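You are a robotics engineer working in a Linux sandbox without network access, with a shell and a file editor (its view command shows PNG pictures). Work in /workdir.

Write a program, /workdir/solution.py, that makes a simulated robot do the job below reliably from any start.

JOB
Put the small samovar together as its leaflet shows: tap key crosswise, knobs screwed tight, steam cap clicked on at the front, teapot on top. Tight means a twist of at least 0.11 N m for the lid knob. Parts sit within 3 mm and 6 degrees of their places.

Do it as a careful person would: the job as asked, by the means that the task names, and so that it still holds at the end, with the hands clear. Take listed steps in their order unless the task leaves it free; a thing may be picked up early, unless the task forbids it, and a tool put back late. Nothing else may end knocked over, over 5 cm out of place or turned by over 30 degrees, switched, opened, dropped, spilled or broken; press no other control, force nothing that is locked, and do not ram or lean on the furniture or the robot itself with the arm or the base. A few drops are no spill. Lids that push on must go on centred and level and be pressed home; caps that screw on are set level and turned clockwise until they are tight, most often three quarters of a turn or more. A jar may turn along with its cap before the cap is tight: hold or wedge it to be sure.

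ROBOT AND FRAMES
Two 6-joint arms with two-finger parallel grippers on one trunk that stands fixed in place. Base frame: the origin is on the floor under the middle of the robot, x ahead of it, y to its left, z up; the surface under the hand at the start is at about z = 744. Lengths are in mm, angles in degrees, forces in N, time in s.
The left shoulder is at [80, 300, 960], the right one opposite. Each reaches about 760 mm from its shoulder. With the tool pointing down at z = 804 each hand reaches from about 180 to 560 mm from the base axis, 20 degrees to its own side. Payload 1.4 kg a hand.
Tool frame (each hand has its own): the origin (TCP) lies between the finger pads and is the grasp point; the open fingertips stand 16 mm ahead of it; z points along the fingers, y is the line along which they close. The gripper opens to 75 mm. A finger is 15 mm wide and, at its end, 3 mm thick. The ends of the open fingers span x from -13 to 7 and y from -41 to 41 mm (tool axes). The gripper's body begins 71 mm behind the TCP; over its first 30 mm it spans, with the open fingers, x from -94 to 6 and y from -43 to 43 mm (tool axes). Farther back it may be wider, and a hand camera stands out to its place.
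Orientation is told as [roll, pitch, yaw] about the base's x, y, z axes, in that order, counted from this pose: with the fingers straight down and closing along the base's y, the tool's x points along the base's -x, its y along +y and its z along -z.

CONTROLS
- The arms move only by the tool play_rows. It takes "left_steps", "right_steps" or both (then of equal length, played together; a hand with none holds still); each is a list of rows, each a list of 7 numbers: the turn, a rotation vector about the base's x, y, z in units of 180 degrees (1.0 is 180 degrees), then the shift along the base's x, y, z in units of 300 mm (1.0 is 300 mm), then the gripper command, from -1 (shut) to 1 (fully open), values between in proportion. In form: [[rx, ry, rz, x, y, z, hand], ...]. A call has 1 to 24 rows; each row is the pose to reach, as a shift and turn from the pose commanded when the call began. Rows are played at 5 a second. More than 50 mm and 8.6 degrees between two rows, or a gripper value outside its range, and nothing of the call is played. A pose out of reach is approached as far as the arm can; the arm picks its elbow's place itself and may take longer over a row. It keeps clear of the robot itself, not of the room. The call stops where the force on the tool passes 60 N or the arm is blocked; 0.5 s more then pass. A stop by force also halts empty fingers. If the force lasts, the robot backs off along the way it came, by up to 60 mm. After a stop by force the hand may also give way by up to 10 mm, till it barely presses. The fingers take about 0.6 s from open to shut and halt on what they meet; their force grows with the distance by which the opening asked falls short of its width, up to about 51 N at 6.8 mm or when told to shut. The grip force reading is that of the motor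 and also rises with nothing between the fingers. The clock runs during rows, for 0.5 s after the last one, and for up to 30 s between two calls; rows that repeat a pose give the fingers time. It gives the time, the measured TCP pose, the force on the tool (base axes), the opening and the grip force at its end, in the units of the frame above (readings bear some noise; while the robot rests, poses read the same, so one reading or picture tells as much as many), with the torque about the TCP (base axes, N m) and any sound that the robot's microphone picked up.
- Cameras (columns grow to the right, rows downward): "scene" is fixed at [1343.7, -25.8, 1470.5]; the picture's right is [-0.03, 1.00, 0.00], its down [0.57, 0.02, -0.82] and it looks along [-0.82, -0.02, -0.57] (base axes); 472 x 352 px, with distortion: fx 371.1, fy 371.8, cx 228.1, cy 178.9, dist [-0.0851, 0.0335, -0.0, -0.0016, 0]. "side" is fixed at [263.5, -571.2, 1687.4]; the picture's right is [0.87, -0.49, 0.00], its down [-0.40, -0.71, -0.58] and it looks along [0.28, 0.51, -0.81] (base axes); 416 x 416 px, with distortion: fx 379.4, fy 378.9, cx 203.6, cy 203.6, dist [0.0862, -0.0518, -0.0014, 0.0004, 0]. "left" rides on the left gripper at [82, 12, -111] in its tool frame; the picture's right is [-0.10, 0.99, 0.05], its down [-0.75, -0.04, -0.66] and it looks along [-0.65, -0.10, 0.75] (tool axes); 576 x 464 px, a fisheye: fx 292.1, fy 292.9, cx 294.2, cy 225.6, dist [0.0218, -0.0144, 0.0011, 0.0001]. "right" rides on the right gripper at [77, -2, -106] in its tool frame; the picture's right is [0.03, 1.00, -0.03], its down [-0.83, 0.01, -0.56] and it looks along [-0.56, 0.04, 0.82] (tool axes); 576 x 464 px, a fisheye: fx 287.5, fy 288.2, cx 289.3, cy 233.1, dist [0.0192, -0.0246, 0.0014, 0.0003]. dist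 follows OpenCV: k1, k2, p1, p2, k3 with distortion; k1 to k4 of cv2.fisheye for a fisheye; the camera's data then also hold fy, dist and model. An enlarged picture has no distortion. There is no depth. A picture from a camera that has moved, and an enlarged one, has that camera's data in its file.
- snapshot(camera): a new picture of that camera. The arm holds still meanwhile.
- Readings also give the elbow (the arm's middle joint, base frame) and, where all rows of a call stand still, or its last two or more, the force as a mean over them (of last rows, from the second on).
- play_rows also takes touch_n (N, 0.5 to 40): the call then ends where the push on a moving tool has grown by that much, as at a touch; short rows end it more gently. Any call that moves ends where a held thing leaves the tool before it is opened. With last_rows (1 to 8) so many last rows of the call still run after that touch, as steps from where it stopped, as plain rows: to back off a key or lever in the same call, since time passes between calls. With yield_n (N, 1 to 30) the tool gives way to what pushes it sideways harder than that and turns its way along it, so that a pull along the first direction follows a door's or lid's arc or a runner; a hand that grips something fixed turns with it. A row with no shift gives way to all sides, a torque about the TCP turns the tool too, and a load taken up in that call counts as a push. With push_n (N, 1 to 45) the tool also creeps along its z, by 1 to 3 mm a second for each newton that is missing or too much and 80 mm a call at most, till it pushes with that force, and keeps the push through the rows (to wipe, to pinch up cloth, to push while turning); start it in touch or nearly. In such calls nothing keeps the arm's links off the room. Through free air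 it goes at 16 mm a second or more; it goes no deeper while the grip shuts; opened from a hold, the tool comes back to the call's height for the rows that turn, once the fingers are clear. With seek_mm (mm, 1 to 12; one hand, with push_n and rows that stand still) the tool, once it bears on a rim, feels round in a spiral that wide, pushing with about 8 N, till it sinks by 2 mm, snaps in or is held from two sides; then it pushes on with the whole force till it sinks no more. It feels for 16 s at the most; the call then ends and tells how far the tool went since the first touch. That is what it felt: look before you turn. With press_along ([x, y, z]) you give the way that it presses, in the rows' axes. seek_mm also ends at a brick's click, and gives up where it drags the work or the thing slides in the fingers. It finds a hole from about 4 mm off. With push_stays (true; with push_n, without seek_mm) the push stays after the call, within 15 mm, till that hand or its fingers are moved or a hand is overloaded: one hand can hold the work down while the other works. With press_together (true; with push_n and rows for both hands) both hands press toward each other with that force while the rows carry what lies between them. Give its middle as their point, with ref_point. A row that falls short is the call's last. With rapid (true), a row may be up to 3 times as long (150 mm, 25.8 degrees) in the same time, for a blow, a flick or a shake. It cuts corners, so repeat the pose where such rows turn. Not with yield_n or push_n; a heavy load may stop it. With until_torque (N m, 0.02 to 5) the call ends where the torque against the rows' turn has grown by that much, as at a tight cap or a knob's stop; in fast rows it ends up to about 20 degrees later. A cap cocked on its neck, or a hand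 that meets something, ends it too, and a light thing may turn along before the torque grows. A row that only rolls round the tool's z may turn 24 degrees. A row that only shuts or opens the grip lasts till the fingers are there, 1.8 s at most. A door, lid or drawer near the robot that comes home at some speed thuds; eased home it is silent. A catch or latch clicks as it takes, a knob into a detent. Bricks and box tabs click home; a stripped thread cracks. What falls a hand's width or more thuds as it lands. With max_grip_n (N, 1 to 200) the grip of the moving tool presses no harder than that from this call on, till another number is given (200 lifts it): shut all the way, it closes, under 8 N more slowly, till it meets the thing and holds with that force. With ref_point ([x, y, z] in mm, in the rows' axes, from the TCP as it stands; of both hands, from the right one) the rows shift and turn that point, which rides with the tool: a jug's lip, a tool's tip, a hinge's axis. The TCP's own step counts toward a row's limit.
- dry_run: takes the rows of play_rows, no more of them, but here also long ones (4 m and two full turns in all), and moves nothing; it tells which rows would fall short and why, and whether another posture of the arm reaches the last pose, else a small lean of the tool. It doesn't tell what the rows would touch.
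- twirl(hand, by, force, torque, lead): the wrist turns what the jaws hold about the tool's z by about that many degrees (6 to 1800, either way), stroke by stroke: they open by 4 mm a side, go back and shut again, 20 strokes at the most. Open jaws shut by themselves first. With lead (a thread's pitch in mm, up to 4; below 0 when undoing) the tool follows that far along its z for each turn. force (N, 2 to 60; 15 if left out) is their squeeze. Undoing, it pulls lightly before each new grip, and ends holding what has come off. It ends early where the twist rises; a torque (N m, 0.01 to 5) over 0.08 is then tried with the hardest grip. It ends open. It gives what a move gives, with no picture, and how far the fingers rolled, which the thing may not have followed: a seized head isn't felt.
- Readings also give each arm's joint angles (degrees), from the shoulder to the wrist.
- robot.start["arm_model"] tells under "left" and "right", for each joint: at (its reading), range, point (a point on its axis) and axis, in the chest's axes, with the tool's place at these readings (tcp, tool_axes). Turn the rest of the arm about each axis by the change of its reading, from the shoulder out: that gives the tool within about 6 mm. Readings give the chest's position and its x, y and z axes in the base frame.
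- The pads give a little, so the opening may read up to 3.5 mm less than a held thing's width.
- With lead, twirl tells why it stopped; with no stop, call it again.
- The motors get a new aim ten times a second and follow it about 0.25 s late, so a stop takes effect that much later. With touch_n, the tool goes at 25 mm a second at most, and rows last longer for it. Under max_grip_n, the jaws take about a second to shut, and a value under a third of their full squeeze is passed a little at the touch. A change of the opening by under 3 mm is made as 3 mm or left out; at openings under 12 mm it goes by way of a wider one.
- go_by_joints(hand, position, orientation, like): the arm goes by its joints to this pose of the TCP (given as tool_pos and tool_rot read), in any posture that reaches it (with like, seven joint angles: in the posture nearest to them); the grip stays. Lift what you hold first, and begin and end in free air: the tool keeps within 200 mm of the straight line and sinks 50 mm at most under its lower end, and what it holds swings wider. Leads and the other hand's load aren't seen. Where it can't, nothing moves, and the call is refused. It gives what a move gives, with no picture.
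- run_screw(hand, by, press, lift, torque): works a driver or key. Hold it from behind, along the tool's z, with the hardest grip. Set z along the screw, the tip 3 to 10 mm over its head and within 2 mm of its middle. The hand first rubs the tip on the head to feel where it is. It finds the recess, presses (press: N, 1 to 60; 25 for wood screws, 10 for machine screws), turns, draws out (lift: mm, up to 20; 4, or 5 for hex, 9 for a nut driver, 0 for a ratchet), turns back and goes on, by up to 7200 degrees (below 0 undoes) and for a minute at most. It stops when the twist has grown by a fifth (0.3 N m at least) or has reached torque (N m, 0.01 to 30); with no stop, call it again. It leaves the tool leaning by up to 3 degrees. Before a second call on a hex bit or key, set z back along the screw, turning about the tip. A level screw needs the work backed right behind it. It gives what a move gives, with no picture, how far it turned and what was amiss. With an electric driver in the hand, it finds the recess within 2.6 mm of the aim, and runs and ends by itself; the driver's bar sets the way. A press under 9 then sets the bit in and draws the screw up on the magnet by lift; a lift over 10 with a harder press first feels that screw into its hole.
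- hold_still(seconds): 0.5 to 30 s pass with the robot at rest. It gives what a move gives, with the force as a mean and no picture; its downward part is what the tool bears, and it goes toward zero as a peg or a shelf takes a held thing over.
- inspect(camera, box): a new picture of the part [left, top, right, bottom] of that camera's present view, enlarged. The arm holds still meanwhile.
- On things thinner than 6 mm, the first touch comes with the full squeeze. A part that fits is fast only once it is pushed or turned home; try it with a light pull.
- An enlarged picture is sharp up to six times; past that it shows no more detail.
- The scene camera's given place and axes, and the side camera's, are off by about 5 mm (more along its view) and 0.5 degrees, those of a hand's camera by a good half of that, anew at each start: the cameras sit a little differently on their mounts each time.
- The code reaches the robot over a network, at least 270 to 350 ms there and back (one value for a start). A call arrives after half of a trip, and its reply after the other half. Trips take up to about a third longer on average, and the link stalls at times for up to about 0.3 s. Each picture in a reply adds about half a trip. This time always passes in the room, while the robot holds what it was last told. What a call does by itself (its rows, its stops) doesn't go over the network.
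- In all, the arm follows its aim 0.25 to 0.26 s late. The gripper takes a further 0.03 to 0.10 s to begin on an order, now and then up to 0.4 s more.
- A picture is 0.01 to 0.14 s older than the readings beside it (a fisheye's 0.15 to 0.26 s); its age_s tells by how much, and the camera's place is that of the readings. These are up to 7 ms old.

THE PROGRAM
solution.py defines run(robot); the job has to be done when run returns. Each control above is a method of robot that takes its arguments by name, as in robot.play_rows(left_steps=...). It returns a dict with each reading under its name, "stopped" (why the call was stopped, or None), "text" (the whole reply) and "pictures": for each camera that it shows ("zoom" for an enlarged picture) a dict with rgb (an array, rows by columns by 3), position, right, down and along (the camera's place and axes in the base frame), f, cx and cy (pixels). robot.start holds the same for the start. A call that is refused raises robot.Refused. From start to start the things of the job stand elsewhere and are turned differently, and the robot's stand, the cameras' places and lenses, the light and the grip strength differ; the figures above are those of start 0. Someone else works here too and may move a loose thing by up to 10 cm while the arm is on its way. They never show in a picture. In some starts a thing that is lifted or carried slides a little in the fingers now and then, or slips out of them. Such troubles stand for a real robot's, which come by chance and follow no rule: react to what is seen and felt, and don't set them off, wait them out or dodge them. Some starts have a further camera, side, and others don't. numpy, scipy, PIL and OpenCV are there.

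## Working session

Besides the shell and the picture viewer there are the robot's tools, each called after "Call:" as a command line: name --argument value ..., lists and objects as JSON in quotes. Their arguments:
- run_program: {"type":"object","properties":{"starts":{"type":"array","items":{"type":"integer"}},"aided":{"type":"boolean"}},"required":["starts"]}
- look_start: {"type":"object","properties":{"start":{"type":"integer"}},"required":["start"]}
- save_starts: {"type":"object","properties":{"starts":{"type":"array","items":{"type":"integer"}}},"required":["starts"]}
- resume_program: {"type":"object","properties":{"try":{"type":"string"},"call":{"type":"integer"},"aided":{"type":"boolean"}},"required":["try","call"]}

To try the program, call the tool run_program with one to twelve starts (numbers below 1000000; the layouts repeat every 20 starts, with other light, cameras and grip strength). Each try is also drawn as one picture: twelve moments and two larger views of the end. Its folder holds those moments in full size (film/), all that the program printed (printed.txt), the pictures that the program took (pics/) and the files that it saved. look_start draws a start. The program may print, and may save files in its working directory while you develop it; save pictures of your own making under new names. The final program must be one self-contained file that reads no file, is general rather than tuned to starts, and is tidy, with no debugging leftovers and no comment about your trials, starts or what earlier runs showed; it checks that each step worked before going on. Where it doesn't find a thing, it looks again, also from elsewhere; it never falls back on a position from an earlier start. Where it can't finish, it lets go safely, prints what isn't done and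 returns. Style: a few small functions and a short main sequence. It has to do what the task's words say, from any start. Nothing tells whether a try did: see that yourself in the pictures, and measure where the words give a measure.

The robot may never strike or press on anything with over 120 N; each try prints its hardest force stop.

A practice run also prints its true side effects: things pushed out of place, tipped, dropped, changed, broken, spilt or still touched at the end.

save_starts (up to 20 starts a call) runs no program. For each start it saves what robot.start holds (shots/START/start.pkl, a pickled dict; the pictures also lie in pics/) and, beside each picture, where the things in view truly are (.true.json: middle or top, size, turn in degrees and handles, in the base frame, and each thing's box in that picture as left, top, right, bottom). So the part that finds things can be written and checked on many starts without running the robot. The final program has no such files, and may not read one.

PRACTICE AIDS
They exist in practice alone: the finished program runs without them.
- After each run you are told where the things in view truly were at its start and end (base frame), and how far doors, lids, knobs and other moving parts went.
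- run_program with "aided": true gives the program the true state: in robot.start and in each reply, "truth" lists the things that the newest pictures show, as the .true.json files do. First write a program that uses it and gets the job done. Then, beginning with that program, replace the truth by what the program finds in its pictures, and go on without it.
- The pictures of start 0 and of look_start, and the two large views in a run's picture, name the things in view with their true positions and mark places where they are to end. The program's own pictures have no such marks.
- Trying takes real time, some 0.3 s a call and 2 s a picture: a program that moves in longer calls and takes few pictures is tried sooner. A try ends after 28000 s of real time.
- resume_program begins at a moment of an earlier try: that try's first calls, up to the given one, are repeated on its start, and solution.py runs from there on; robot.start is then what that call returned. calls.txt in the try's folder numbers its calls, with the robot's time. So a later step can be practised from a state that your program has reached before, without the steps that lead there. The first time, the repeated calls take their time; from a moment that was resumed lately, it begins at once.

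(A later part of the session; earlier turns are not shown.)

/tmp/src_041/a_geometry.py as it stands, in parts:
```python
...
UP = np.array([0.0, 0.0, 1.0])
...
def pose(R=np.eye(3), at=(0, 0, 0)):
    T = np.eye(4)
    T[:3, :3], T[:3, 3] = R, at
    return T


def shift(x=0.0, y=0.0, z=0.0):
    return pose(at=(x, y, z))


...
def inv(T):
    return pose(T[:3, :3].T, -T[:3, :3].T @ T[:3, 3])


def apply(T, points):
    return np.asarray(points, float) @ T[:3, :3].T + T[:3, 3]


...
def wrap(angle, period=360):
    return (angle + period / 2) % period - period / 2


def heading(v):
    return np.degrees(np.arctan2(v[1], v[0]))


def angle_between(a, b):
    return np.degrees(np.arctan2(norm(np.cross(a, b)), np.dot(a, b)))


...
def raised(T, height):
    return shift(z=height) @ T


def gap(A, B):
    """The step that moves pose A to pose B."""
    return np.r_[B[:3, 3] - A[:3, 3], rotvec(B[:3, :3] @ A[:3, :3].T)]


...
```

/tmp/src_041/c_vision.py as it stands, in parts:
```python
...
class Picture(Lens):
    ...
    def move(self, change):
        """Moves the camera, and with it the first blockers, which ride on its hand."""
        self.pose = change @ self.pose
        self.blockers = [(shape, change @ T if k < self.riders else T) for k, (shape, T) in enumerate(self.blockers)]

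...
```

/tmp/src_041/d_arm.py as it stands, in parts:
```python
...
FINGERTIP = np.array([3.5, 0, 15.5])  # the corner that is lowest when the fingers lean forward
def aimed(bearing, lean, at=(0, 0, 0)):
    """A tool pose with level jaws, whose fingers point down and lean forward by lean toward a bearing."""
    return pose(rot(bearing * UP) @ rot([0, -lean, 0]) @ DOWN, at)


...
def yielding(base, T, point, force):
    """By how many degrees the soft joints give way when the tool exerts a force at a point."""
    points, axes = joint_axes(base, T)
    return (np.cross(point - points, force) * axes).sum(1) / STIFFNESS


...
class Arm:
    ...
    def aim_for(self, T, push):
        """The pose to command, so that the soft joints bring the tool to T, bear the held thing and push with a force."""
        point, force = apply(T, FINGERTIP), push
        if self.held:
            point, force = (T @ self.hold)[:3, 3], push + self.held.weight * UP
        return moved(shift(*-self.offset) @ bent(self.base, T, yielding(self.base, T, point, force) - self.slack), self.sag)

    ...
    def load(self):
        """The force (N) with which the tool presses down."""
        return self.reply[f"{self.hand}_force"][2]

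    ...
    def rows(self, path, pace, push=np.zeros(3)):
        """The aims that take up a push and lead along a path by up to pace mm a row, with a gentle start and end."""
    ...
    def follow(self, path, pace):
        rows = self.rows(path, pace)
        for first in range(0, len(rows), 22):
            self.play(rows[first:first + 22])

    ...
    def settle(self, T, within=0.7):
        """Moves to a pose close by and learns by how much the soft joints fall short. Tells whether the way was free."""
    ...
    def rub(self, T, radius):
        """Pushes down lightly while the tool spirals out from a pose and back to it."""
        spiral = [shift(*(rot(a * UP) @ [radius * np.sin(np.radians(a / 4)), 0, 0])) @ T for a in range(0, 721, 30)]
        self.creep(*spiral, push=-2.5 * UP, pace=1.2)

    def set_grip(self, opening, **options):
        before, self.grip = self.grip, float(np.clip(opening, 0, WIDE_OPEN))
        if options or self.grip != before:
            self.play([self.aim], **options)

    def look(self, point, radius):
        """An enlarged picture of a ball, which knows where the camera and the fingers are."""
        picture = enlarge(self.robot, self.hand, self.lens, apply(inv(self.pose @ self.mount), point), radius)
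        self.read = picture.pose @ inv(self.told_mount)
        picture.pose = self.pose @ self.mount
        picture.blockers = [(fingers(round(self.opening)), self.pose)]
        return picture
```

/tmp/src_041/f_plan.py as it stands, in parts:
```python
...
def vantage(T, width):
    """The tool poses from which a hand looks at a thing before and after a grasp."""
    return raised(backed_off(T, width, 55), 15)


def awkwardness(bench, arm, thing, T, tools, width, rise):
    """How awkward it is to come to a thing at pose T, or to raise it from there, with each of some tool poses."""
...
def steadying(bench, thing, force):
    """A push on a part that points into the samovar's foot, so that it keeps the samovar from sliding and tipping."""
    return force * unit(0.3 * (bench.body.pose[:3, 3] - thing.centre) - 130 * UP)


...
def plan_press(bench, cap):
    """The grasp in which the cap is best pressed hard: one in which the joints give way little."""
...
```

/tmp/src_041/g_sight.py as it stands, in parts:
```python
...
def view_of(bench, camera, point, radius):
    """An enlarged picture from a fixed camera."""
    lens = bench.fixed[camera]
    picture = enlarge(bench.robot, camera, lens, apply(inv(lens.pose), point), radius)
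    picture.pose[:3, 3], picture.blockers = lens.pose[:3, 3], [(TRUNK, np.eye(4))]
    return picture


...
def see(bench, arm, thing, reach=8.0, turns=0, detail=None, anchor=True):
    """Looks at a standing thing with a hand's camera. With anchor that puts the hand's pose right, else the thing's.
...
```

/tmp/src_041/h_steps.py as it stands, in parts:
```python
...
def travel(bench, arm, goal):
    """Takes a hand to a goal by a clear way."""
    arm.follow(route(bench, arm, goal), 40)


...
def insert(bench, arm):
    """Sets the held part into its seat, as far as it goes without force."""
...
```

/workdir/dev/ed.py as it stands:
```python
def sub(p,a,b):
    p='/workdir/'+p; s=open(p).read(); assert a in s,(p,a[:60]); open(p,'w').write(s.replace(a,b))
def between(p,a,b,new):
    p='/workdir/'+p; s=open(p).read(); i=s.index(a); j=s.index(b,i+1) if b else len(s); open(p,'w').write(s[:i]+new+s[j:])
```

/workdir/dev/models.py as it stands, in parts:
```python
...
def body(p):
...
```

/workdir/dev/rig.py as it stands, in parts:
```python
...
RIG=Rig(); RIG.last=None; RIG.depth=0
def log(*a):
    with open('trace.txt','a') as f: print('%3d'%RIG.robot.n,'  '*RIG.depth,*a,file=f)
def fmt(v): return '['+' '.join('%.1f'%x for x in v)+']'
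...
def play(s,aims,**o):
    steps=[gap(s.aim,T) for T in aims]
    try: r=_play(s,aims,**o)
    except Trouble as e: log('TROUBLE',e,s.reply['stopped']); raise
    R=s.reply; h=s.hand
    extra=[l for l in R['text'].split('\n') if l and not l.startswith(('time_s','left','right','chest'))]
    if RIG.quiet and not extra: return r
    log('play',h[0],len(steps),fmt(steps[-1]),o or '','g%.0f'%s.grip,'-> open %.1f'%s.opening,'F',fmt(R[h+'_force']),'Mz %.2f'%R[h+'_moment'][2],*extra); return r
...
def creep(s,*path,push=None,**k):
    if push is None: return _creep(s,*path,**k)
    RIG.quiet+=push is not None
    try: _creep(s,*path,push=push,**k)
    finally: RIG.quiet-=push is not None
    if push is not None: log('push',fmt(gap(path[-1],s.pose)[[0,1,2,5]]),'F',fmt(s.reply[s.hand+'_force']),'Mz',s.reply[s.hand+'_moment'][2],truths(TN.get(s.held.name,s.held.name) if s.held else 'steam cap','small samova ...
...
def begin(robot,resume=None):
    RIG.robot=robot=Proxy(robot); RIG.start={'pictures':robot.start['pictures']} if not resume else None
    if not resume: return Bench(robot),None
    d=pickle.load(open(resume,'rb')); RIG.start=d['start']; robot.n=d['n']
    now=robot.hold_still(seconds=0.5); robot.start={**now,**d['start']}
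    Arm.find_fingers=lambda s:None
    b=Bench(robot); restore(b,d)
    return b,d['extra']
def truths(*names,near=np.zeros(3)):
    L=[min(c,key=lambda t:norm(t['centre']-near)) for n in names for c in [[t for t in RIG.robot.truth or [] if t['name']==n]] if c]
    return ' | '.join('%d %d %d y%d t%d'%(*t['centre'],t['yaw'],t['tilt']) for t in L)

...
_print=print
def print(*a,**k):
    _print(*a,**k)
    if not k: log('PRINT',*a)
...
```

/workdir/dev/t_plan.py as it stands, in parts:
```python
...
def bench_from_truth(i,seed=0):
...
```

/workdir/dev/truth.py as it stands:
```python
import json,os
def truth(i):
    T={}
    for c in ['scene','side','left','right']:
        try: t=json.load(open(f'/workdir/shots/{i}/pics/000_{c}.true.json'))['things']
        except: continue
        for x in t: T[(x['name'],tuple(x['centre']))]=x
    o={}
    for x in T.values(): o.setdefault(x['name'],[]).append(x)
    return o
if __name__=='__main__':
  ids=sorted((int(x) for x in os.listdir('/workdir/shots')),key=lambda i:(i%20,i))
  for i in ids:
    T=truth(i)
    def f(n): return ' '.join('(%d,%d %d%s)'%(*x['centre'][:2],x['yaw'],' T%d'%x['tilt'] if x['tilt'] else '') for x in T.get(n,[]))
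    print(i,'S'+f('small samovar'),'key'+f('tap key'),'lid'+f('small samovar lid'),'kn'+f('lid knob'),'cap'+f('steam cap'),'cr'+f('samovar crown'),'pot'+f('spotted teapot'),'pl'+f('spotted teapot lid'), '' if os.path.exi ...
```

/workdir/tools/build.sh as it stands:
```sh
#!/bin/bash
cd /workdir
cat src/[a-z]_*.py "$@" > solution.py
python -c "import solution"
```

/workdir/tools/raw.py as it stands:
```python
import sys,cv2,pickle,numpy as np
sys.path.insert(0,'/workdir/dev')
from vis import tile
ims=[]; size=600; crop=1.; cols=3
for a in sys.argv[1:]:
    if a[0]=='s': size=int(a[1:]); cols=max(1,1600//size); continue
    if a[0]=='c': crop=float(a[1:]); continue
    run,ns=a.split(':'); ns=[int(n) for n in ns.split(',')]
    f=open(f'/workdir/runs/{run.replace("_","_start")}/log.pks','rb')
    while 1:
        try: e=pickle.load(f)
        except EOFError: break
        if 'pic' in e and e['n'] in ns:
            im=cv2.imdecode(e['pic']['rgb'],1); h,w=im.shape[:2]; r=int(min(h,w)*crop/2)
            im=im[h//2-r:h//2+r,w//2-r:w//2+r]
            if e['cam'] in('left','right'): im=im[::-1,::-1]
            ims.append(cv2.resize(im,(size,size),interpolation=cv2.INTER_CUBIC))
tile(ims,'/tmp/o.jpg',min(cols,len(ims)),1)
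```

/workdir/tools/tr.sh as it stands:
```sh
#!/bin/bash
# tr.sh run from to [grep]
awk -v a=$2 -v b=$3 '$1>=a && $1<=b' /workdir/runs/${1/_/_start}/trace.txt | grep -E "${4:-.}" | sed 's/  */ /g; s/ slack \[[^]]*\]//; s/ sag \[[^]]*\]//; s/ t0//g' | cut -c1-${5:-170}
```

Call:
resume_program --try "042_start101" --call 137 --aided true

```text
start 101: the program ran to its end; ended at 395 s after 25 calls; force stops 0; side effects: sv lid is still touched; sv vent is still touched; sv urn is still touched; picture: runs/046_start101/film.png
truly, at the start (base frame, mm): small samovar middle [479.0, 29.0, 839.0], turned 84.0 degrees; tap key middle [385.0, 172.0, 756.0], turned 29.0 degrees; small samovar lid middle [517.0, 345.0, 764.0], turned 98.0 degrees; samovar crown middle [589.0, -146.0, 767.0], turned -173.0 degrees; spotted teapot middle [533.0, -260.0, 778.0], turned -140.0 degrees; spotted teapot lid middle [429.0, -231.0, 763.0], turned 178.0 degrees; lid knob middle [295.0, 301.0, 759.0], turned 114.0 degrees; lid knob middle [315.0, 277.0, 759.0], turned 37.0 degrees; steam cap middle [443.0, -164.0, 757.0], turned -134.0 degrees; teapot board middle [539.0, -211.0, 745.0], turned -80.0 degrees; samovar lid board middle [405.0, 286.0, 754.0], turned -69.0 degrees; orange t-shirt middle [674.0, -487.0, 771.0], its own corners (two of the hem, then the upper outer ends) [[698.0, -563.0, 740.0], [672.0, -495.0, 740.0], [758.0, -415.0, 740.0], [613.0, -559.0, 740.0]], the middle of its top edge [675.0, -401.0, 744.0], 21% lying open
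truly, at the end (base frame, mm): small samovar middle [478.0, 28.0, 839.0], turned 85.0 degrees; tap key middle [385.0, 172.0, 756.0], turned 29.0 degrees; small samovar lid middle [445.0, 31.0, 900.0], turned 86.0 degrees; samovar crown middle [589.0, -146.0, 767.0], turned -173.0 degrees; spotted teapot middle [533.0, -260.0, 778.0], turned -140.0 degrees; spotted teapot lid middle [429.0, -231.0, 763.0], turned 178.0 degrees; lid knob middle [295.0, 301.0, 759.0], turned 114.0 degrees; lid knob middle [315.0, 277.0, 759.0], turned 37.0 degrees; steam cap middle [493.0, 28.0, 909.0], turned -64.0 degrees; teapot board middle [539.0, -211.0, 745.0], turned -80.0 degrees; samovar lid board middle [405.0, 286.0, 754.0], turned -69.0 degrees; samovar leaflet middle [832.0, -44.0, 872.0], turned -66.0 degrees
shots 146
20
16 F [-4.4, 3.2, 12.7] [-4.1 -0.4 -3.1 0.3 0.7 -0.3] t 379.4 493 28 909 y-65 t1 | 446 31 900 y86 t0 []
shots 153
40 F [-2.1, 1.4, 30.8] [-9.0 -0.8 -19.9 1.2 3.2 -0.5] t 393.5 493 28 909 y-64 t0 | 445 31 900 y86 t0 []
shots 162
```

```bash
cd /workdir; python tools/raw.py s500 046_101:144,151,160,146,161,162
```

```text
(no output)
```

View /tmp/o.jpg

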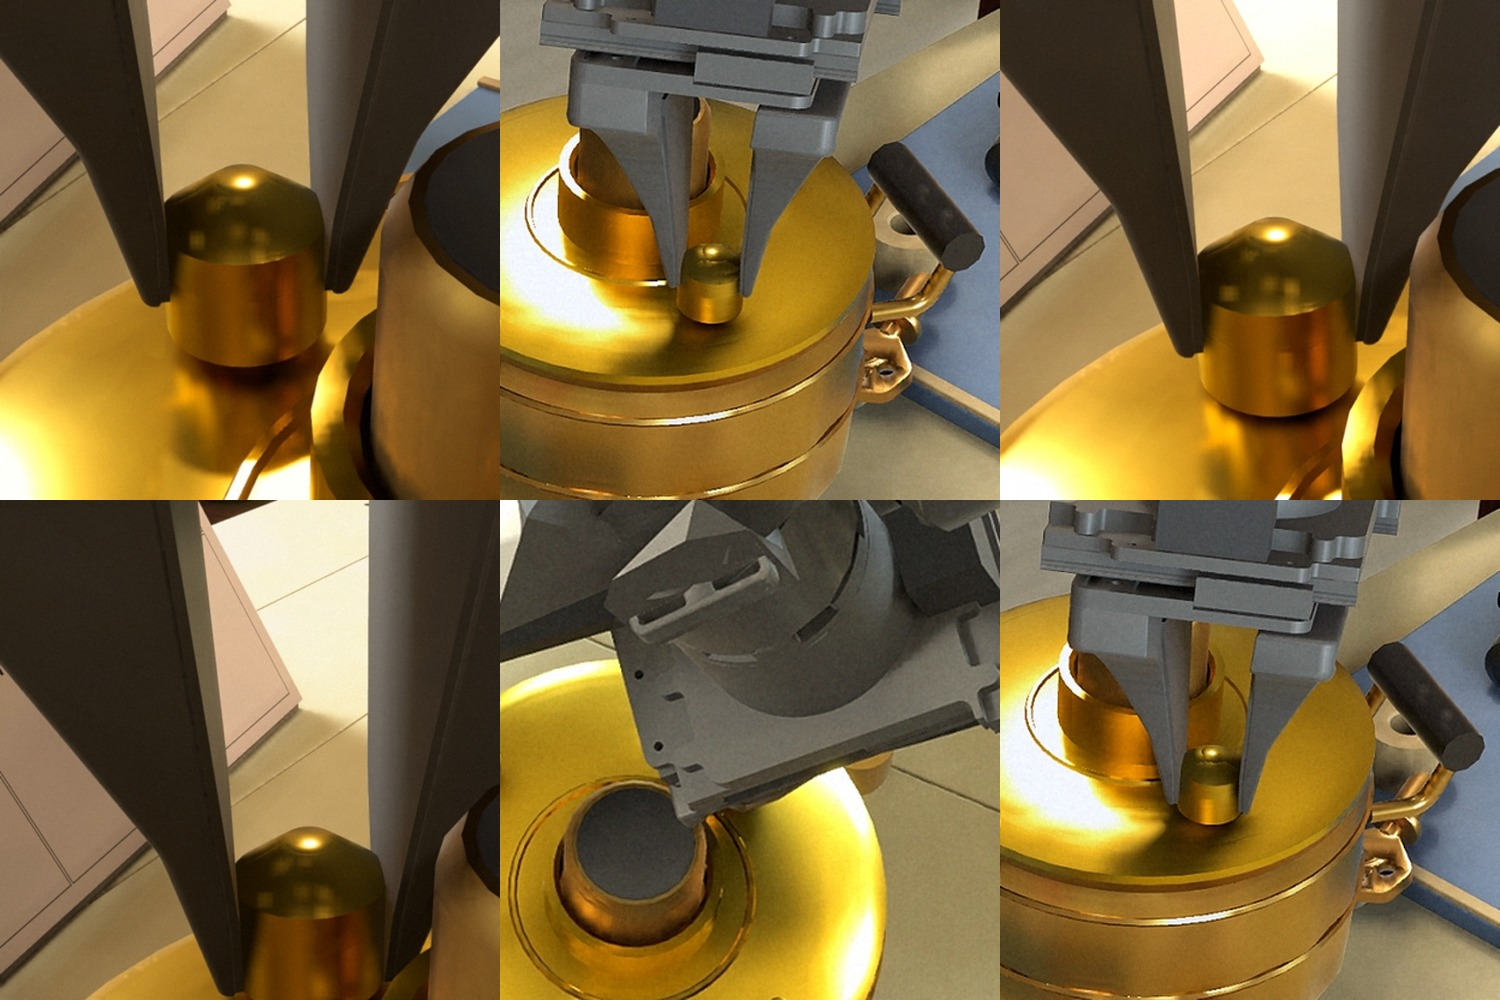

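```bash
cd /workdir; cat > tools/presses.py <<'E'
import sys,pickle,glob; sys.path[:0]=['/workdir','/workdir/dev']
import numpy as np
from scipy.spatial.transform import Rotation
for path in sorted(sum([glob.glob(f'/workdir/runs/{r}_*/log.pks') for r in sys.argv[1:]],[])):
    f=open(path,'rb'); E=[]
    while 1:
        try: e=pickle.load(f)
        except Exception: break
        if e['call']=='play_rows': e.pop('pic',0); E.append(e)
    ends=[i for i,e in enumerate(E) if 'snap' in e['text'] or 'blocked' in e['text']][:1]
    for i in ends:
        h='left' if 'left_steps' in E[i]['args'] else 'right'; k=i
        while 'max_grip_n' not in E[k]['args']: k-=1
        if E[k]['args']['max_grip_n']!=200: continue
        s=E[k]['st']; R=Rotation.from_euler('xyz',s[h+'_tool_rot'],degrees=True).as_matrix()
        z=[e['st'][h+'_tool_pos'][2] for e in E[k:i+1]]
        print(path[14:-8],'grip %.0f'%E[min(k+1,i)]['st'][h+'_grip_force'],'lean %.0f'%np.degrees(np.arccos(R[2,2])),'r %.0f'%np.hypot(s[h+'_tool_pos'][0]-60,s[h+'_tool_pos'][1]-(300 if h=='left' else -300)),' '.join('%.0f:%.1f'%(e['st'][h+'_force'][2],-d) for e,d in zip(E[k+1:i+1],np.diff(z))),'snap' in E[i]['text'])
E
python tools/presses.py 03[1-9] 04[0-2]
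```

```text
032_start62 grip 52 lean 74 r 667 5:2.9 6:2.7 14:4.9 16:3.5 16:-1.9 16:-1.0 16:-0.5 18:0.5 14:1.2 14:11.4 0:11.3 False
032_start63 grip 53 lean 18 r 434 3:0.9 7:1.2 True
032_start66 grip 57 lean 15 r 413 4:0.6 9:0.4 14:0.7 16:1.3 True
032_start70 grip 59 lean 26 r 502 4:1.5 5:1.5 9:0.9 13:0.8 19:1.0 22:2.7 24:3.7 True
032_start71 grip 59 lean 21 r 458 6:1.1 6:0.6 15:0.5 16:0.5 19:0.7 22:1.7 23:4.7 28:1.4 33:0.8 36:1.4 True
032_start76 grip 60 lean 22 r 444 3:0.9 9:0.5 13:0.5 15:1.1 19:0.5 23:2.5 23:4.1 26:1.4 30:0.7 36:1.6 True
032_start77 grip 60 lean 18 r 423 6:0.5 8:0.5 13:0.9 13:1.2 18:0.9 21:1.2 True
032_start78 grip 51 lean 20 r 393 4:1.0 8:1.1 True
032_start79 grip 57 lean 23 r 478 6:1.2 5:1.3 8:1.0 15:0.6 20:1.2 21:1.2 25:2.8 26:5.4 29:1.3 32:1.8 True
033_start62 grip 52 lean 20 r 488 4:1.3 6:0.8 11:0.5 14:0.9 18:0.5 22:2.5 27:2.5 28:3.2 33:0.7 35:0.8 38:1.4 True
033_start71 grip 59 lean 26 r 469 2:1.8 10:0.4 10:0.6 15:0.6 19:0.9 22:2.4 25:3.6 31:2.1 32:0.8 37:1.4 True
033_start74 grip 56 lean 17 r 386 2:1.1 8:0.7 10:0.7 15:0.7 19:0.8 20:0.8 23:2.5 27:3.8 30:0.9 33:1.8 True
033_start85 grip 55 lean 20 r 457 5:1.6 7:0.9 13:0.5 14:1.9 True
033_start87 grip 57 lean 19 r 417 6:0.8 8:1.6 True
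033_start88 grip 60 lean 13 r 419 4:0.5 8:0.7 12:0.4 16:0.4 21:0.3 22:0.5 25:5.1 30:1.0 32:4.4 True
033_start92 grip 54 lean 20 r 405 6:0.6 8:0.5 10:0.5 17:0.7 17:1.3 True
033_start93 grip 60 lean 16 r 383 3:1.0 8:0.3 13:0.4 16:0.9 19:0.6 22:0.6 26:2.9 27:2.9 31:1.3 32:3.3 37:0.5 39:0.7 44:0.5 46:0.9 50:0.6 True
037_start61 grip 53 lean 22 r 506 5:1.1 9:1.1 12:1.1 13:1.6 18:1.6 True
037_start65 grip 55 lean 15 r 438 1:1.0 6:0.8 9:0.5 14:1.4 True
037_start67 grip 58 lean 14 r 390 1:0.5 9:0.1 10:0.6 14:0.9 True
037_start68 grip 60 lean 13 r 413 2:0.6 9:0.3 13:0.5 15:0.5 19:0.4 23:0.4 25:4.0 True
037_start72 grip 54 lean 14 r 387 5:0.5 7:0.5 11:0.4 16:0.5 18:0.5 22:0.2 25:3.9 28:2.0 32:0.3 35:0.6 38:1.1 True
037_start73 grip 60 lean 37 r 381 6:0.7 8:0.8 12:0.6 15:0.8 20:0.5 22:2.7 24:4.2 29:0.7 31:1.4 True
037_start80 grip 51 lean 38 r 560 5:1.5 7:1.1 11:1.2 13:1.9 20:1.2 20:2.9 24:6.1 29:1.0 33:1.0 2:-15.4 True
037_start88 grip 60 lean 13 r 423 5:1.0 8:0.4 13:0.5 15:0.5 20:0.6 23:0.3 25:4.1 30:2.1 31:2.9 True
037_start92 grip 54 lean 14 r 341 4:0.7 6:0.3 11:0.2 17:0.4 19:1.0 True
038_start64 grip 51 lean 17 r 342 3:0.8 7:0.5 12:0.5 13:0.3 18:0.7 22:1.3 True
042_start100 grip 51 lean 40 r 530 5:0.7 8:1.5 10:1.7 15:0.7 20:2.6 21:2.1 24:5.8 28:1.0 32:1.4 1:-15.1 True
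042_start101 grip 53 lean 23 r 513 3:1.2 9:0.9 11:1.1 13:1.5 17:0.9 22:2.6 24:2.3 27:4.4 28:5.1 37:0.8 37:1.2 2:-16.8 False
042_start110 grip 59 lean 34 r 531 4:1.5 9:0.7 13:1.0 14:2.3 True
```

```bash
cd /workdir; cat > dev/r6.py <<'E'
def run(robot):
    b,_=begin(robot,'/workdir/runs/042_start101/cp_137.pkl'); cap=b.cap; move=plan_press(b,cap); arm=move.arm
    def tell(tag): _print(tag,'F',arm.reply['left_force'],arm.opening,fmt(gap(tool,arm.pose)),'t',arm.reply['time_s'],truths('steam cap','small samovar lid'),[l for l in arm.reply['text'].split('\n') if l and not l.startswith(('time_s','left','right','chest'))])
    def shots():
        arm.look(cap.centre,34)
        view_of(b,'scene',cap.centre,60)
        _print('shots',RIG.robot.n)
    tool=cap.pose @ move.grasp@shift(z=-13)
    arm.creep(raised(tool,8)); arm.set_grip(12); arm.settle(raised(tool,3)); arm.rub(tool,0); tell(0)
    tool=raised(arm.pose,-2); shots(); _print(move.lean)
    try:
        for force in range(4,33,4):
            arm.play(arm.rows([tool],4,steadying(b,cap,force))); tell(force)
            if b.clicked: break
        shots()
        for peak in range(36,57,4):
            if b.clicked: break
            arm.play([arm.aim_for(tool,steadying(b,cap,f)) for f in np.interp(range(1,21),[0,9,13,20],[32,peak,peak,32])]); tell(peak)
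        shots()
        arm.follow([tool],7); tell('eased'); shots()
    except Trouble as e: tell(e)
E
tools/build.sh dev/rig.py dev/r6.py
```

```text
(no output)
```

Call:
resume_program --try "042_start101" --call 137 --aided true

```text
start 101: the program ran to its end; ended at 432 s after 31 calls; force stops 0; side effects: sv vent is still touched; sv urn is still touched; picture: runs/047_start101/film.png
truly, at the start (base frame, mm): small samovar middle [479.0, 29.0, 839.0], turned 84.0 degrees; tap key middle [385.0, 172.0, 756.0], turned 29.0 degrees; small samovar lid middle [517.0, 345.0, 764.0], turned 98.0 degrees; samovar crown middle [589.0, -146.0, 767.0], turned -173.0 degrees; spotted teapot middle [533.0, -260.0, 778.0], turned -140.0 degrees; spotted teapot lid middle [429.0, -231.0, 763.0], turned 178.0 degrees; lid knob middle [295.0, 301.0, 759.0], turned 114.0 degrees; lid knob middle [315.0, 277.0, 759.0], turned 37.0 degrees; steam cap middle [443.0, -164.0, 757.0], turned -134.0 degrees; teapot board middle [539.0, -211.0, 745.0], turned -80.0 degrees; samovar lid board middle [405.0, 286.0, 754.0], turned -69.0 degrees; orange t-shirt middle [674.0, -487.0, 771.0], its own corners (two of the hem, then the upper outer ends) [[698.0, -563.0, 740.0], [672.0, -495.0, 740.0], [758.0, -415.0, 740.0], [613.0, -559.0, 740.0]], the middle of its top edge [675.0, -401.0, 744.0], 21% lying open
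truly, at the end (base frame, mm): small samovar middle [478.0, 28.0, 839.0], turned 85.0 degrees; tap key middle [385.0, 172.0, 756.0], turned 29.0 degrees; small samovar lid middle [447.0, 31.0, 900.0], turned 84.0 degrees; samovar crown middle [589.0, -146.0, 767.0], turned -173.0 degrees; spotted teapot middle [533.0, -260.0, 778.0], turned -140.0 degrees; spotted teapot lid middle [429.0, -231.0, 763.0], turned 178.0 degrees; lid knob middle [295.0, 301.0, 759.0], turned 114.0 degrees; lid knob middle [315.0, 277.0, 759.0], turned 37.0 degrees; steam cap middle [496.0, 26.0, 909.0], turned -56.0 degrees; teapot board middle [539.0, -211.0, 745.0], turned -80.0 degrees; samovar lid board middle [405.0, 286.0, 754.0], turned -69.0 degrees; samovar leaflet middle [832.0, -44.0, 872.0], turned -66.0 degrees
0 F [-0.4, 0.0, 1.5] 11.8 [-5.6 4.5 -7.2 1.4 1.8 0.0] t 375.8 495 26 909 y-52 t2 | 447 31 900 y84 t0 []
shots 147
20
4 F [3.1, -1.3, 4.4] 11.7 [-0.6 0.0 1.0 0.1 0.2 -0.0] t 379.0 495 26 909 y-52 t2 | 447 31 900 y84 t0 []
8 F [6.5, -2.9, 10.7] 11.7 [-1.1 -0.9 0.0 -0.1 0.1 -0.1] t 381.1 495 26 909 y-52 t2 | 447 31 900 y84 t0 []
12 F [-4.2, 4.6, 10.7] 11.7 [-2.2 -0.7 -1.6 -0.1 0.6 0.0] t 383.1 495 26 909 y-52 t2 | 447 31 900 y84 t0 []
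16 F [1.6, 0.5, 14.4] 11.5 [-2.8 -0.5 -3.0 -0.5 1.2 0.0] t 385.2 495 26 909 y-53 t2 | 447 31 900 y84 t0 []
20 F [1.0, 1.5, 17.8] 11.5 [-3.6 -0.5 -4.1 -0.6 1.6 0.0] t 387.3 495 26 909 y-53 t2 | 447 31 900 y84 t0 []
24 F [3.4, 0.0, 21.1] 11.5 [-4.9 0.2 -6.6 -0.5 2.1 0.1] t 389.4 495 26 909 y-53 t2 | 447 31 900 y84 t0 []
28 F [2.5, 1.3, 23.9] 11.5 [-5.3 -0.3 -7.9 -0.6 2.5 0.0] t 391.4 495 26 909 y-53 t2 | 447 31 900 y84 t0 []
32 F [4.8, 0.5, 28.5] 11.5 [-6.5 -0.3 -13.2 -0.6 3.0 0.3] t 393.5 495 26 909 y-53 t2 | 447 31 900 y84 t0 []
shots 157
36 F [2.3, 1.6, 26.9] 11.5 [-6.5 -0.1 -13.6 -0.7 3.5 0.5] t 399.5 495 26 909 y-53 t1 | 447 31 900 y84 t0 []
40 F [1.5, 2.8, 26.8] 11.5 [-6.5 -0.1 -13.9 -1.0 3.7 0.8] t 404.4 495 26 909 y-53 t1 | 447 31 900 y84 t0 []
44 F [8.2, -1.1, 29.4] 11.5 [-6.3 -0.1 -14.1 -1.3 3.9 0.7] t 409.4 495 26 909 y-53 t0 | 447 31 900 y84 t0 []
48 F [1.3, 2.9, 25.3] 11.5 [-6.4 -0.3 -14.3 -1.6 4.0 0.8] t 414.3 495 26 909 y-52 t0 | 447 31 900 y84 t0 []
52 F [7.5, -1.2, 30.4] 11.7 [-6.3 -0.2 -14.4 -2.2 4.2 0.9] t 419.3 495 26 909 y-52 t1 | 447 31 900 y84 t0 []
56 F [8.6, -1.8, 28.8] 11.7 [-6.5 -0.2 -14.4 -2.1 4.4 1.0] t 424.2 495 26 909 y-52 t0 | 447 31 900 y84 t0 []
shots 165
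eased F [-7.9, 5.3, -2.4] 11.7 [-0.0 0.7 0.8 0.0 0.4 -0.1] t 430.5 496 26 909 y-56 t7 | 447 31 900 y84 t0 []
shots 168
```

```bash
cd /workdir; python tools/raw.py s400 047_101:146,147,156,157,164,165,167,168; tools/tr.sh 047_101 130 146
```

```text
140 plan_press steam cap left lean 20 w 18.7 cost 7.8 
141 play l 15 [-0.7 0.6 -2.0 -0.0 0.0 -0.0] g33 -> open 34.4 F [1.4 -0.3 1.0] Mz 0.02
142 play l 1 [0.0 0.0 0.0 0.0 0.0 0.0] g12 -> open 11.7 F [-0.3 0.4 -0.1] Mz -0.02
143 settle l x1 left [-0.2 0.1 -0.2 -0.0 -0.0 -0.1] 
145 push [-5.6 4.5 -7.2 0.0] F [-0.4 0.0 1.5] Mz -0.01 495 26 909 y-52 t2 | 447 31 900 y84 | 478 28 839 y85
```

View /tmp/o.jpg

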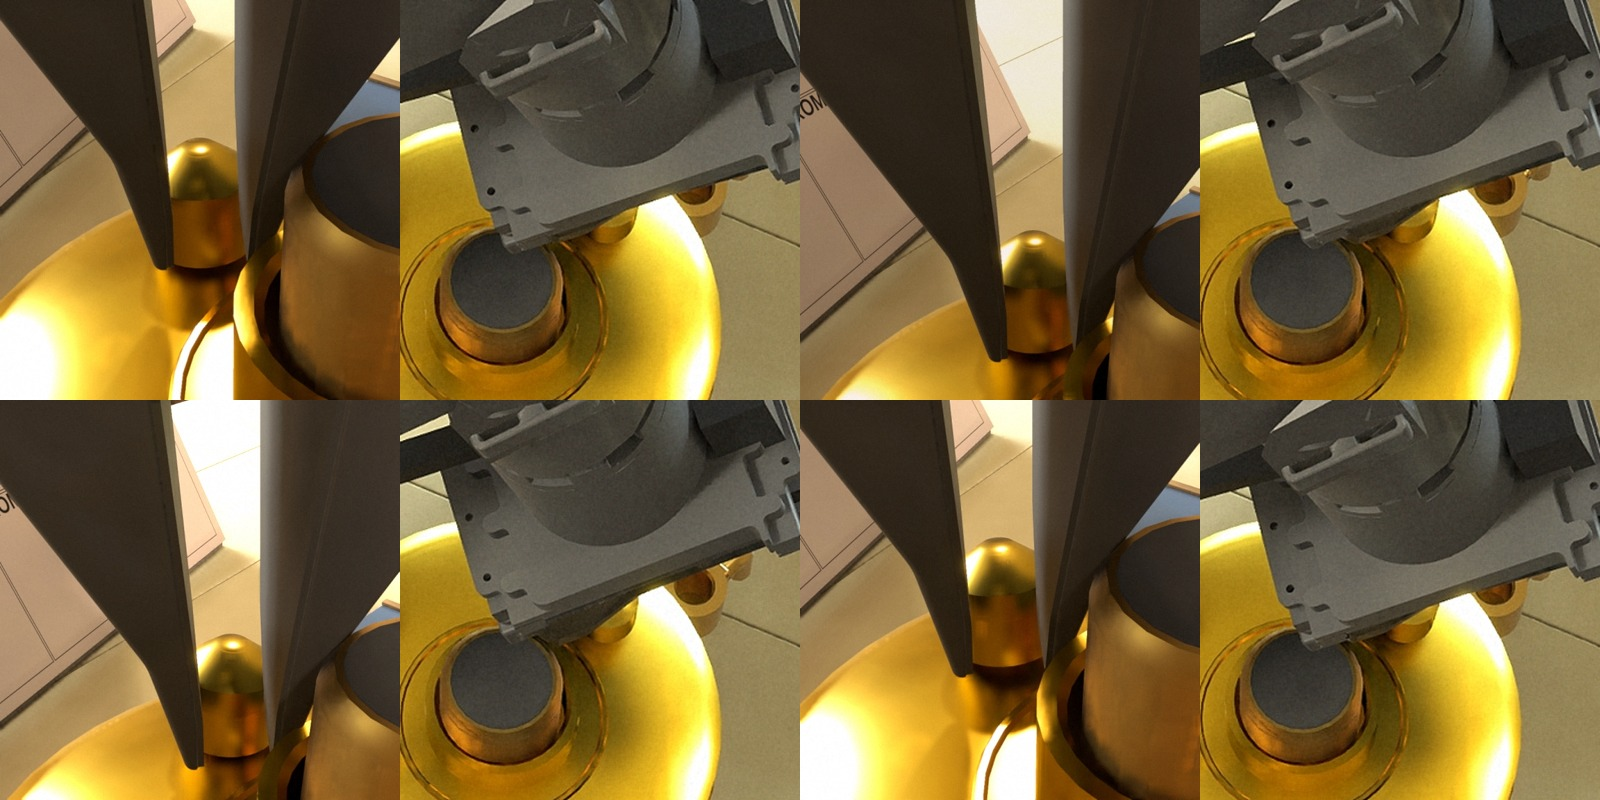

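```bash
cd /workdir; python - <<'E'
import sys; sys.path.insert(0,'dev')
from ed import *
between('dev/r6.py',"    tool=cap.pose @ move.grasp@shift(z=-13)","    tool=raised(arm.pose,-2)","""    tool=cap.pose @ move.grasp
    tool=shift(*(apply(cap.pose,19*UP)-apply(tool,FINGERTIP)))@tool
    arm.creep(raised(tool,6)); arm.set_grip(0,max_grip_n=200); arm.settle(raised(tool,3)); shots(); arm.settle(raised(tool,0.5)); tell(0)
""")
E
tools/build.sh dev/rig.py dev/r6.py
```

```text
(no output)
```

Call:
resume_program --try "042_start101" --call 137 --aided true

```text
start 101: the program ran to its end; ended at 417 s after 27 calls; force stops 1, the hardest at 93 N; side effects: sv lid is still touched; sv urn is still touched; picture: runs/048_start101/film.png
truly, at the start (base frame, mm): small samovar middle [479.0, 29.0, 839.0], turned 84.0 degrees; tap key middle [385.0, 172.0, 756.0], turned 29.0 degrees; small samovar lid middle [517.0, 345.0, 764.0], turned 98.0 degrees; samovar crown middle [589.0, -146.0, 767.0], turned -173.0 degrees; spotted teapot middle [533.0, -260.0, 778.0], turned -140.0 degrees; spotted teapot lid middle [429.0, -231.0, 763.0], turned 178.0 degrees; lid knob middle [295.0, 301.0, 759.0], turned 114.0 degrees; lid knob middle [315.0, 277.0, 759.0], turned 37.0 degrees; steam cap middle [443.0, -164.0, 757.0], turned -134.0 degrees; teapot board middle [539.0, -211.0, 745.0], turned -80.0 degrees; samovar lid board middle [405.0, 286.0, 754.0], turned -69.0 degrees; orange t-shirt middle [674.0, -487.0, 771.0], its own corners (two of the hem, then the upper outer ends) [[698.0, -563.0, 740.0], [672.0, -495.0, 740.0], [758.0, -415.0, 740.0], [613.0, -559.0, 740.0]], the middle of its top edge [675.0, -401.0, 744.0], 21% lying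 open
truly, at the end (base frame, mm): small samovar middle [477.0, 28.0, 839.0], turned 85.0 degrees; tap key middle [385.0, 172.0, 756.0], turned 29.0 degrees; small samovar lid middle [447.0, 30.0, 900.0], turned 85.0 degrees; samovar crown middle [589.0, -146.0, 767.0], turned -173.0 degrees; spotted teapot middle [533.0, -260.0, 778.0], turned -140.0 degrees; spotted teapot lid middle [429.0, -231.0, 763.0], turned 178.0 degrees; lid knob middle [295.0, 301.0, 759.0], turned 114.0 degrees; lid knob middle [315.0, 277.0, 759.0], turned 37.0 degrees; steam cap middle [494.0, 26.0, 908.0], turned -61.0 degrees; teapot board middle [539.0, -211.0, 745.0], turned -80.0 degrees; samovar lid board middle [405.0, 286.0, 754.0], turned -69.0 degrees; samovar leaflet middle [832.0, -44.0, 872.0], turned -66.0 degrees
shots 145
0 F [2.0, -0.7, 1.2] 0.0 [0.7 -0.1 0.8 -0.2 -0.2 -0.0] t 385.0 494 26 909 y-65 t0 | 446 30 900 y85 t0 []
shots 151
20
4 F [9.2, -5.5, 7.0] 0.0 [-2.9 1.0 -0.8 0.3 0.6 0.0] t 388.4 494 26 909 y-65 t0 | 446 30 900 y85 t0 []
8 F [-2.6, 1.8, 5.0] 0.0 [-5.0 1.9 -2.7 0.6 1.2 -0.0] t 390.5 494 26 909 y-65 t0 | 446 30 900 y85 t0 []
12 F [-2.3, 1.1, 9.2] 0.0 [-6.6 2.4 -4.2 0.8 1.8 -0.1] t 392.5 494 26 909 y-64 t0 | 446 30 900 y85 t0 []
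16 F [-7.0, 4.7, 12.4] 0.0 [-8.3 3.6 -5.7 1.0 2.2 0.1] t 394.6 494 26 909 y-64 t1 | 446 30 900 y85 t0 []
20 F [-1.9, 1.7, 17.6] 0.0 [-10.2 2.8 -6.8 1.2 2.7 -0.2] t 396.7 494 26 909 y-64 t1 | 446 30 900 y85 t0 []
24 F [-2.4, 2.5, 21.0] 0.0 [-12.3 4.5 -9.0 1.5 3.2 -0.1] t 398.8 493 26 909 y-64 t7 | 446 30 900 y85 t0 []
28 F [0.3, 0.2, 24.9] 0.0 [-13.9 4.1 -10.9 1.7 3.7 -0.2] t 400.8 493 26 908 y-63 t6 | 446 30 900 y85 t0 []
32 F [4.0, -1.5, 28.8] 0.0 [-16.3 5.5 -16.8 2.1 4.5 -0.3] t 402.9 493 26 908 y-63 t8 | 446 30 900 y85 t0 []
shots 161
36 F [0.9, 1.3, 27.0] 0.0 [-16.4 5.7 -16.9 2.3 4.9 -0.1] t 408.9 493 26 908 y-62 t8 | 446 30 900 y85 t0 []
40 F [-1.0, 2.1, 26.7] 0.0 [-17.0 6.1 -17.3 2.5 4.9 -0.2] t 413.8 493 26 908 y-61 t8 | 446 30 900 y85 t0 []
the left arm has stopped short: stopped in row 10 (left hand): the force on the tool passed its limit at 93 N (the readings are from after the stop); the commanded pose is now the measured one F [-3.0, 2.4, -0.1] 0.0 [-14.8 15.8 -20.0 4.3 4.5 0.3] t 416.6 494 26 908 y-61 t0 | 447 30 900 y85 t0 ['heard: snap', 'stops so far: 1, the hardest at 93 N', 'stopped in row 10 (left hand): the force on the tool passed its limit at 93 N (the readings are from after the stop); the commanded pose is now the measured one']
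```

```bash
cd /workdir; tools/build.sh; cat dev/t_plan.py; sed -n 1,40p dev/t_find.py
```

```text
import os; os.environ['OPENBLAS_NUM_THREADS']='1'
import sys; sys.path.insert(0,'/workdir/dev'); sys.path.insert(0,'/workdir')
import solution as S, numpy as np, time, glob, pickle
from truth import truth
from t_find import Fake, TN
S.Arm.find_fingers=lambda s:None
def bench_from_truth(i,seed=0):
    b=S.Bench(Fake(i)); rng=np.random.default_rng(seed+i); T={}
    for j in range(i%20,60,20):
        for k,v in truth(j).items():
            if len(v)>len(T.get(k,[])): T[k]=v
    T.update({k:v for k,v in truth(i).items() if len(v)>=len(T[k])})
    b.level=T['small samovar'][0]['foot_top_z'][0]
    for th in [b.body,*b.boards,*b.parts]:
        if TN.get(th.name,th.name) not in T: continue
        L=T[TN.get(th.name,th.name)]; t=L[-1 if th is b.knobs[1] else 0]; c=np.array(t['centre'],float)
        if t['tilt']<5:
            R=S.rot(t['yaw']*S.UP); p=c-R@(th.shape.centre*[1,1,0]); p[2]=b.level+(t['foot_top_z'][0]-b.level>5)*9
        else:
            R=S.rot(rng.uniform(0,360)*S.UP)@S.rot([t['tilt'],0,0]); p=c-R@th.shape.centre
            p[2]+=b.floor(c)-(th.shape.corners@R[2]+p[2]).min()
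        th.pose=S.pose(R,p)
    return b
if __name__=='__main__':
  for i in range(int(sys.argv[1]),20,2):
    b=bench_from_truth(i); t0=time.time(); o=''
    for th in b.parts:
        if th.pose is None: continue
        o+=th.name[-5:].strip()+':'
        for k in range(3):
            m=S.plan(b,th)
            if m.cost>50: o+='FAIL'; break
            o+=f"{m.arm.hand[0]}{m.lean:.0f}{'n'*int(m.width==47)}/{m.cost:.0f}"+('>' if m.stopover is not None else '')
            if m.stopover is None: break
            th.pose=m.stopover
        o+=' '; th.pose=th.goal; th.seated=True
    print(i,o,'%.0fs'%(time.time()-t0),flush=True)
import os; os.environ['OPENBLAS_NUM_THREADS']='1'
import sys; sys.path.insert(0,'/workdir/dev'); sys.path.insert(0,'/workdir')
import solution as S, numpy as np, time, glob, pickle
from proxy import read_log
from truth import truth
S.Arm.find_fingers=lambda s:None
class Fake:
    def __init__(s,i): s.start=pickle.load(open(f'/workdir/shots/{i}/start.pkl','rb'))
    def snapshot(s,camera): return s.start
TN={'samovar':'small samovar','lid board':'samovar lid board','lid':'small samovar lid','crown':'samovar crown','teapot':'spotted teapot','teapot lid':'spotted teapot lid','lid knob 1':'lid knob','lid knob 2':'lid knob'}
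def err(T,thing,pose,off):
    L=T.get(TN.get(thing.name,thing.name))
    if not L: return None
    c=S.apply(pose,thing.shape.centre)-off; t=min(L,key=lambda t:S.norm(t['centre']-c))
    return c-t['centre'], S.wrap(S.heading(pose[:,0])-t['yaw'],thing.period) if thing.period and t['tilt']<5 else 0, S.angle_between(pose[:3,2],S.UP)-t['tilt']
if __name__=='__main__':
  for f in sorted(glob.glob('/workdir/runs/010_*/log.pks'))[int(sys.argv[1])::2]:
    i=int(f.split('start')[1].split('/')[0]); L=read_log(f); T=truth(i)
    for cam in sys.argv[2:]:
        b=S.Bench(Fake(i)); P={e['name']:S.Picture(e['pic']) for e in L if e['cam']==cam and 'pic' in e}; o=f'{i} {cam} '; off=np.zeros(3); t0=time.time()
        for th in [b.body,b.lid,b.pot,b.crown,b.pot_lid,*b.knobs,b.key,b.cap]:
            n=TN.get((th.home or th).name,(th.home or th).name)
            if n not in P or n not in T: continue
            mid=np.r_[T[n][0]['centre'][:2],b.level]
            fit=S.search(b,P[n],th,mid,170 if th.parent else 40); e=err(T,th,fit.pose,off)
            if e is None: continue
            if th is b.body: off=e[0]; b.level=fit.pose[2,3]; e=(0*off,*e[1:])
            bad=S.norm(e[0])>9 or abs(e[1])>5 or abs(e[2])>12
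            o+=f"{th.name[-5:].replace(' ','')}:{fit.match:.2f}"+(f"!({S.norm(e[0]):.0f},{e[1]:.0f},{e[2]:.0f})" if bad else '')+' '
            if 0:
                from models import draw
                pic=b.blocked(P[n],th); im=draw(pic,[(th.shape,fit.pose)],size=708); S.cv2.putText(im,f'{i} {th.name} {fit.match:.2f} {e[0].round()}',(4,20),0,.7,(255,0,0),2)
                S.cv2.imwrite(f'/tmp/bad/{i}_{cam}_{th.name.replace(" ","")}.png',im[...,::-1])
            if fit.match>.2: th.pose=fit.pose
        print(o,'%.0fs'%(time.time()-t0),flush=True)
```

```bash
cd /workdir; cat > dev/t_rail.py <<'E'
from t_plan import *
np.set_printoptions(precision=0,suppress=True,linewidth=200)
for i in range(20):
    b=bench_from_truth(i)
    for th in b.parts[:5]: th.pose=th.goal; th.seated=True
    cap=b.cap; o=f'{i} {b.body.pose[:2,3]} tap {S.wrap(S.heading(b.body.pose[:,0])-90):.0f} '
    for lean,pt in ((-50,(19.5,0,-0.75)),(0,(1.6,0,-15.5))):
      o+=f' | {lean}: '
      for arm in b.arms:
        turns=np.arange(0,360,10)
        tools=np.array([cap.pose@S.aimed(t,lean,(0,0,17))@S.shift(*pt) for t in turns])
        c=S.awkwardness(b,arm,cap,cap.pose,tools,11,0); k=c.argmin()
        o+=f'{arm.hand[0]} {c[k]:.1f} n{(c<5).sum()} '+(f'{S.yielding(arm.base,tools[k],cap.centre,-40*S.UP)[1:5]} ' if c[k]<20 else '')
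    print(o)
E
cd dev; python t_rail.py
```

```text
0 [558. -17.] tap 169  | -50: l 7.7 n0 [15.  8. 11. 31.] r 8.3 n0 [ 14.   8.  10. -32.]  | 0: l inf n0 r inf n0 
1 [448.  32.] tap -6  | -50: l 9.6 n0 [ 14.   8.   9. -32.] r 4.0 n1 [14.  8.  7. 32.]  | 0: l inf n0 r inf n0 
2 [ 569. -185.] tap 176  | -50: l inf n0 r 2.9 n1 [12.  8. 10. 31.]  | 0: l inf n0 r inf n0 
3 [491. 107.] tap -180  | -50: l 6.8 n0 [11.  7.  3. 33.] r inf n0  | 0: l inf n0 r inf n0 
4 [ 443. -237.] tap 169  | -50: l inf n0 r 2.6 n1 [ 8.  7.  8. 32.]  | 0: l inf n0 r 2.3 n24 [ 9.  6. -6. -8.] 
5 [ 541. -190.] tap 160  | -50: l inf n0 r 8.4 n0 [ 12.   6.  -4. -33.]  | 0: l inf n0 r inf n0 
6 [405.  -7.] tap -166  | -50: l 2.4 n2 [11.  8.  9. 32.] r 6.7 n0 [ 10.   7.   0. -33.]  | 0: l inf n0 r inf n0 
7 [398. -33.] tap -169  | -50: l 2.6 n2 [12.  8. 10. 32.] r 6.8 n0 [ 10.   6.  -2. -33.]  | 0: l inf n0 r inf n0 
8 [ 490. -138.] tap -169  | -50: l inf n0 r 2.0 n4 [10.  6.  0. 33.]  | 0: l inf n0 r inf n0 
9 [360. -86.] tap 0  | -50: l 3.0 n1 [ 14.   8.  11. -31.] r 2.0 n2 [10.  7.  1. 33.]  | 0: l inf n0 r 6.3 n0 [11.  8.  4. -9.] 
10 [522.  19.] tap 162  | -50: l 2.2 n1 [ 13.   8.   7. -32.] r 4.8 n1 [ 14.   8.   7. -32.]  | 0: l inf n0 r inf n0 
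11 [ 529. -153.] tap 164  | -50: l inf n0 r 8.9 n0 [ 12.   7.   4. -33.]  | 0: l inf n0 r inf n0 
12 [ 497. -224.] tap -180  | -50: l inf n0 r 2.0 n3 [10.  6. -0. 33.]  | 0: l inf n0 r inf n0 
13 [433.  91.] tap 173  | -50: l 3.7 n1 [ 10.   8.  12. -31.] r 4.3 n1 [ 14.   8.   6. -32.]  | 0: l inf n0 r inf n0 
14 [419. -89.] tap 172  | -50: l 8.3 n0 [13.  8. 10. 32.] r 6.4 n0 [ 10.   8.  14. -30.]  | 0: l inf n0 r 3.5 n6 [ 10.   7.   0. -10.] 
15 [466.  33.] tap -175  | -50: l 8.1 n0 [12.  8.  9. 32.] r 9.0 n0 [ 13.   8.   5. -33.]  | 0: l inf n0 r inf n0 
16 [457. -72.] tap 142  | -50: l 2.3 n2 [ 13.   8.   8. -32.] r 2.6 n2 [ 11.   7.  -2. -33.]  | 0: l inf n0 r inf n0 
17 [446. -28.] tap -153  | -50: l 3.5 n2 [13.  7.  0. 33.] r 2.1 n3 [11.  7. -1. 33.]  | 0: l inf n0 r inf n0 
18 [422. -80.] tap 157  | -50: l 6.9 n0 [13.  8.  7. 32.] r 2.3 n2 [ 10.   7.   8. -32.]  | 0: l inf n0 r inf n0 
19 [ 562. -150.] tap -167  | -50: l inf n0 r 2.0 n3 [12.  8.  6. 32.]  | 0: l inf n0 r inf n0 
```

```bash
cd /workdir; cat > dev/r6.py <<'E'
def run(robot):
    b,_=begin(robot,'/workdir/runs/042_start101/cp_137.pkl'); cap=b.cap; arm=b.arms[0]
    def tell(tag): _print(tag,'F',arm.reply['left_force'],arm.opening,fmt(gap(tool,arm.pose)),'rail %.1f'%(90-angle_between(arm.pose[:3,:3]@[24.25,0,29.5],UP)),truths('steam cap','small samovar lid'),[l for l in arm.reply['text'].split('\n') if l and not l.startswith(('time_s','left','right','chest'))])
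    def shots():
        arm.look(cap.centre,34)
        view_of(b,'scene',cap.centre,70)
        _print('shots',RIG.robot.n)
    RAIL=np.array([-19.5,0,0.75])
    tools=np.array([cap.pose@aimed(t,-50,(0,0,17))@shift(*-RAIL) for t in range(0,360,10)])
    c=awkwardness(b,arm,cap,cap.pose,tools,11,0); grasp=inv(cap.pose)@tools[c.argmin()]; _print(c.min())
    arm.width=19; arm.creep(arm.pose,vantage(arm.pose,19))
    travel(b,arm,raised(cap.pose@grasp,30)); arm.settle(raised(cap.pose@grasp,20)); see(b,arm,cap,15)
    arm.settle(raised(cap.pose@grasp,8)); see(b,arm,cap)
    tool=cap.pose@grasp; FINGERTIP[:]=RAIL
    arm.set_grip(12); arm.settle(raised(tool,4)); shots(); arm.creep(raised(tool,-1)); tell(0)
    tool=raised(arm.pose,-2); shots()
    try:
        for force in range(4,33,4):
            arm.play(arm.rows([tool],4,steadying(b,cap,force))); tell(force)
            if b.clicked: break
        shots()
        for peak in range(36,57,4):
            if b.clicked: break
            arm.play([arm.aim_for(tool,steadying(b,cap,f)) for f in np.interp(range(1,21),[0,9,13,20],[32,peak,peak,32])]); tell(peak)
        arm.follow([tool],7); tell('eased'); shots()
    except Trouble as e: tell(e)
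E
tools/build.sh dev/rig.py dev/r6.py
```

```text
(no output)
```

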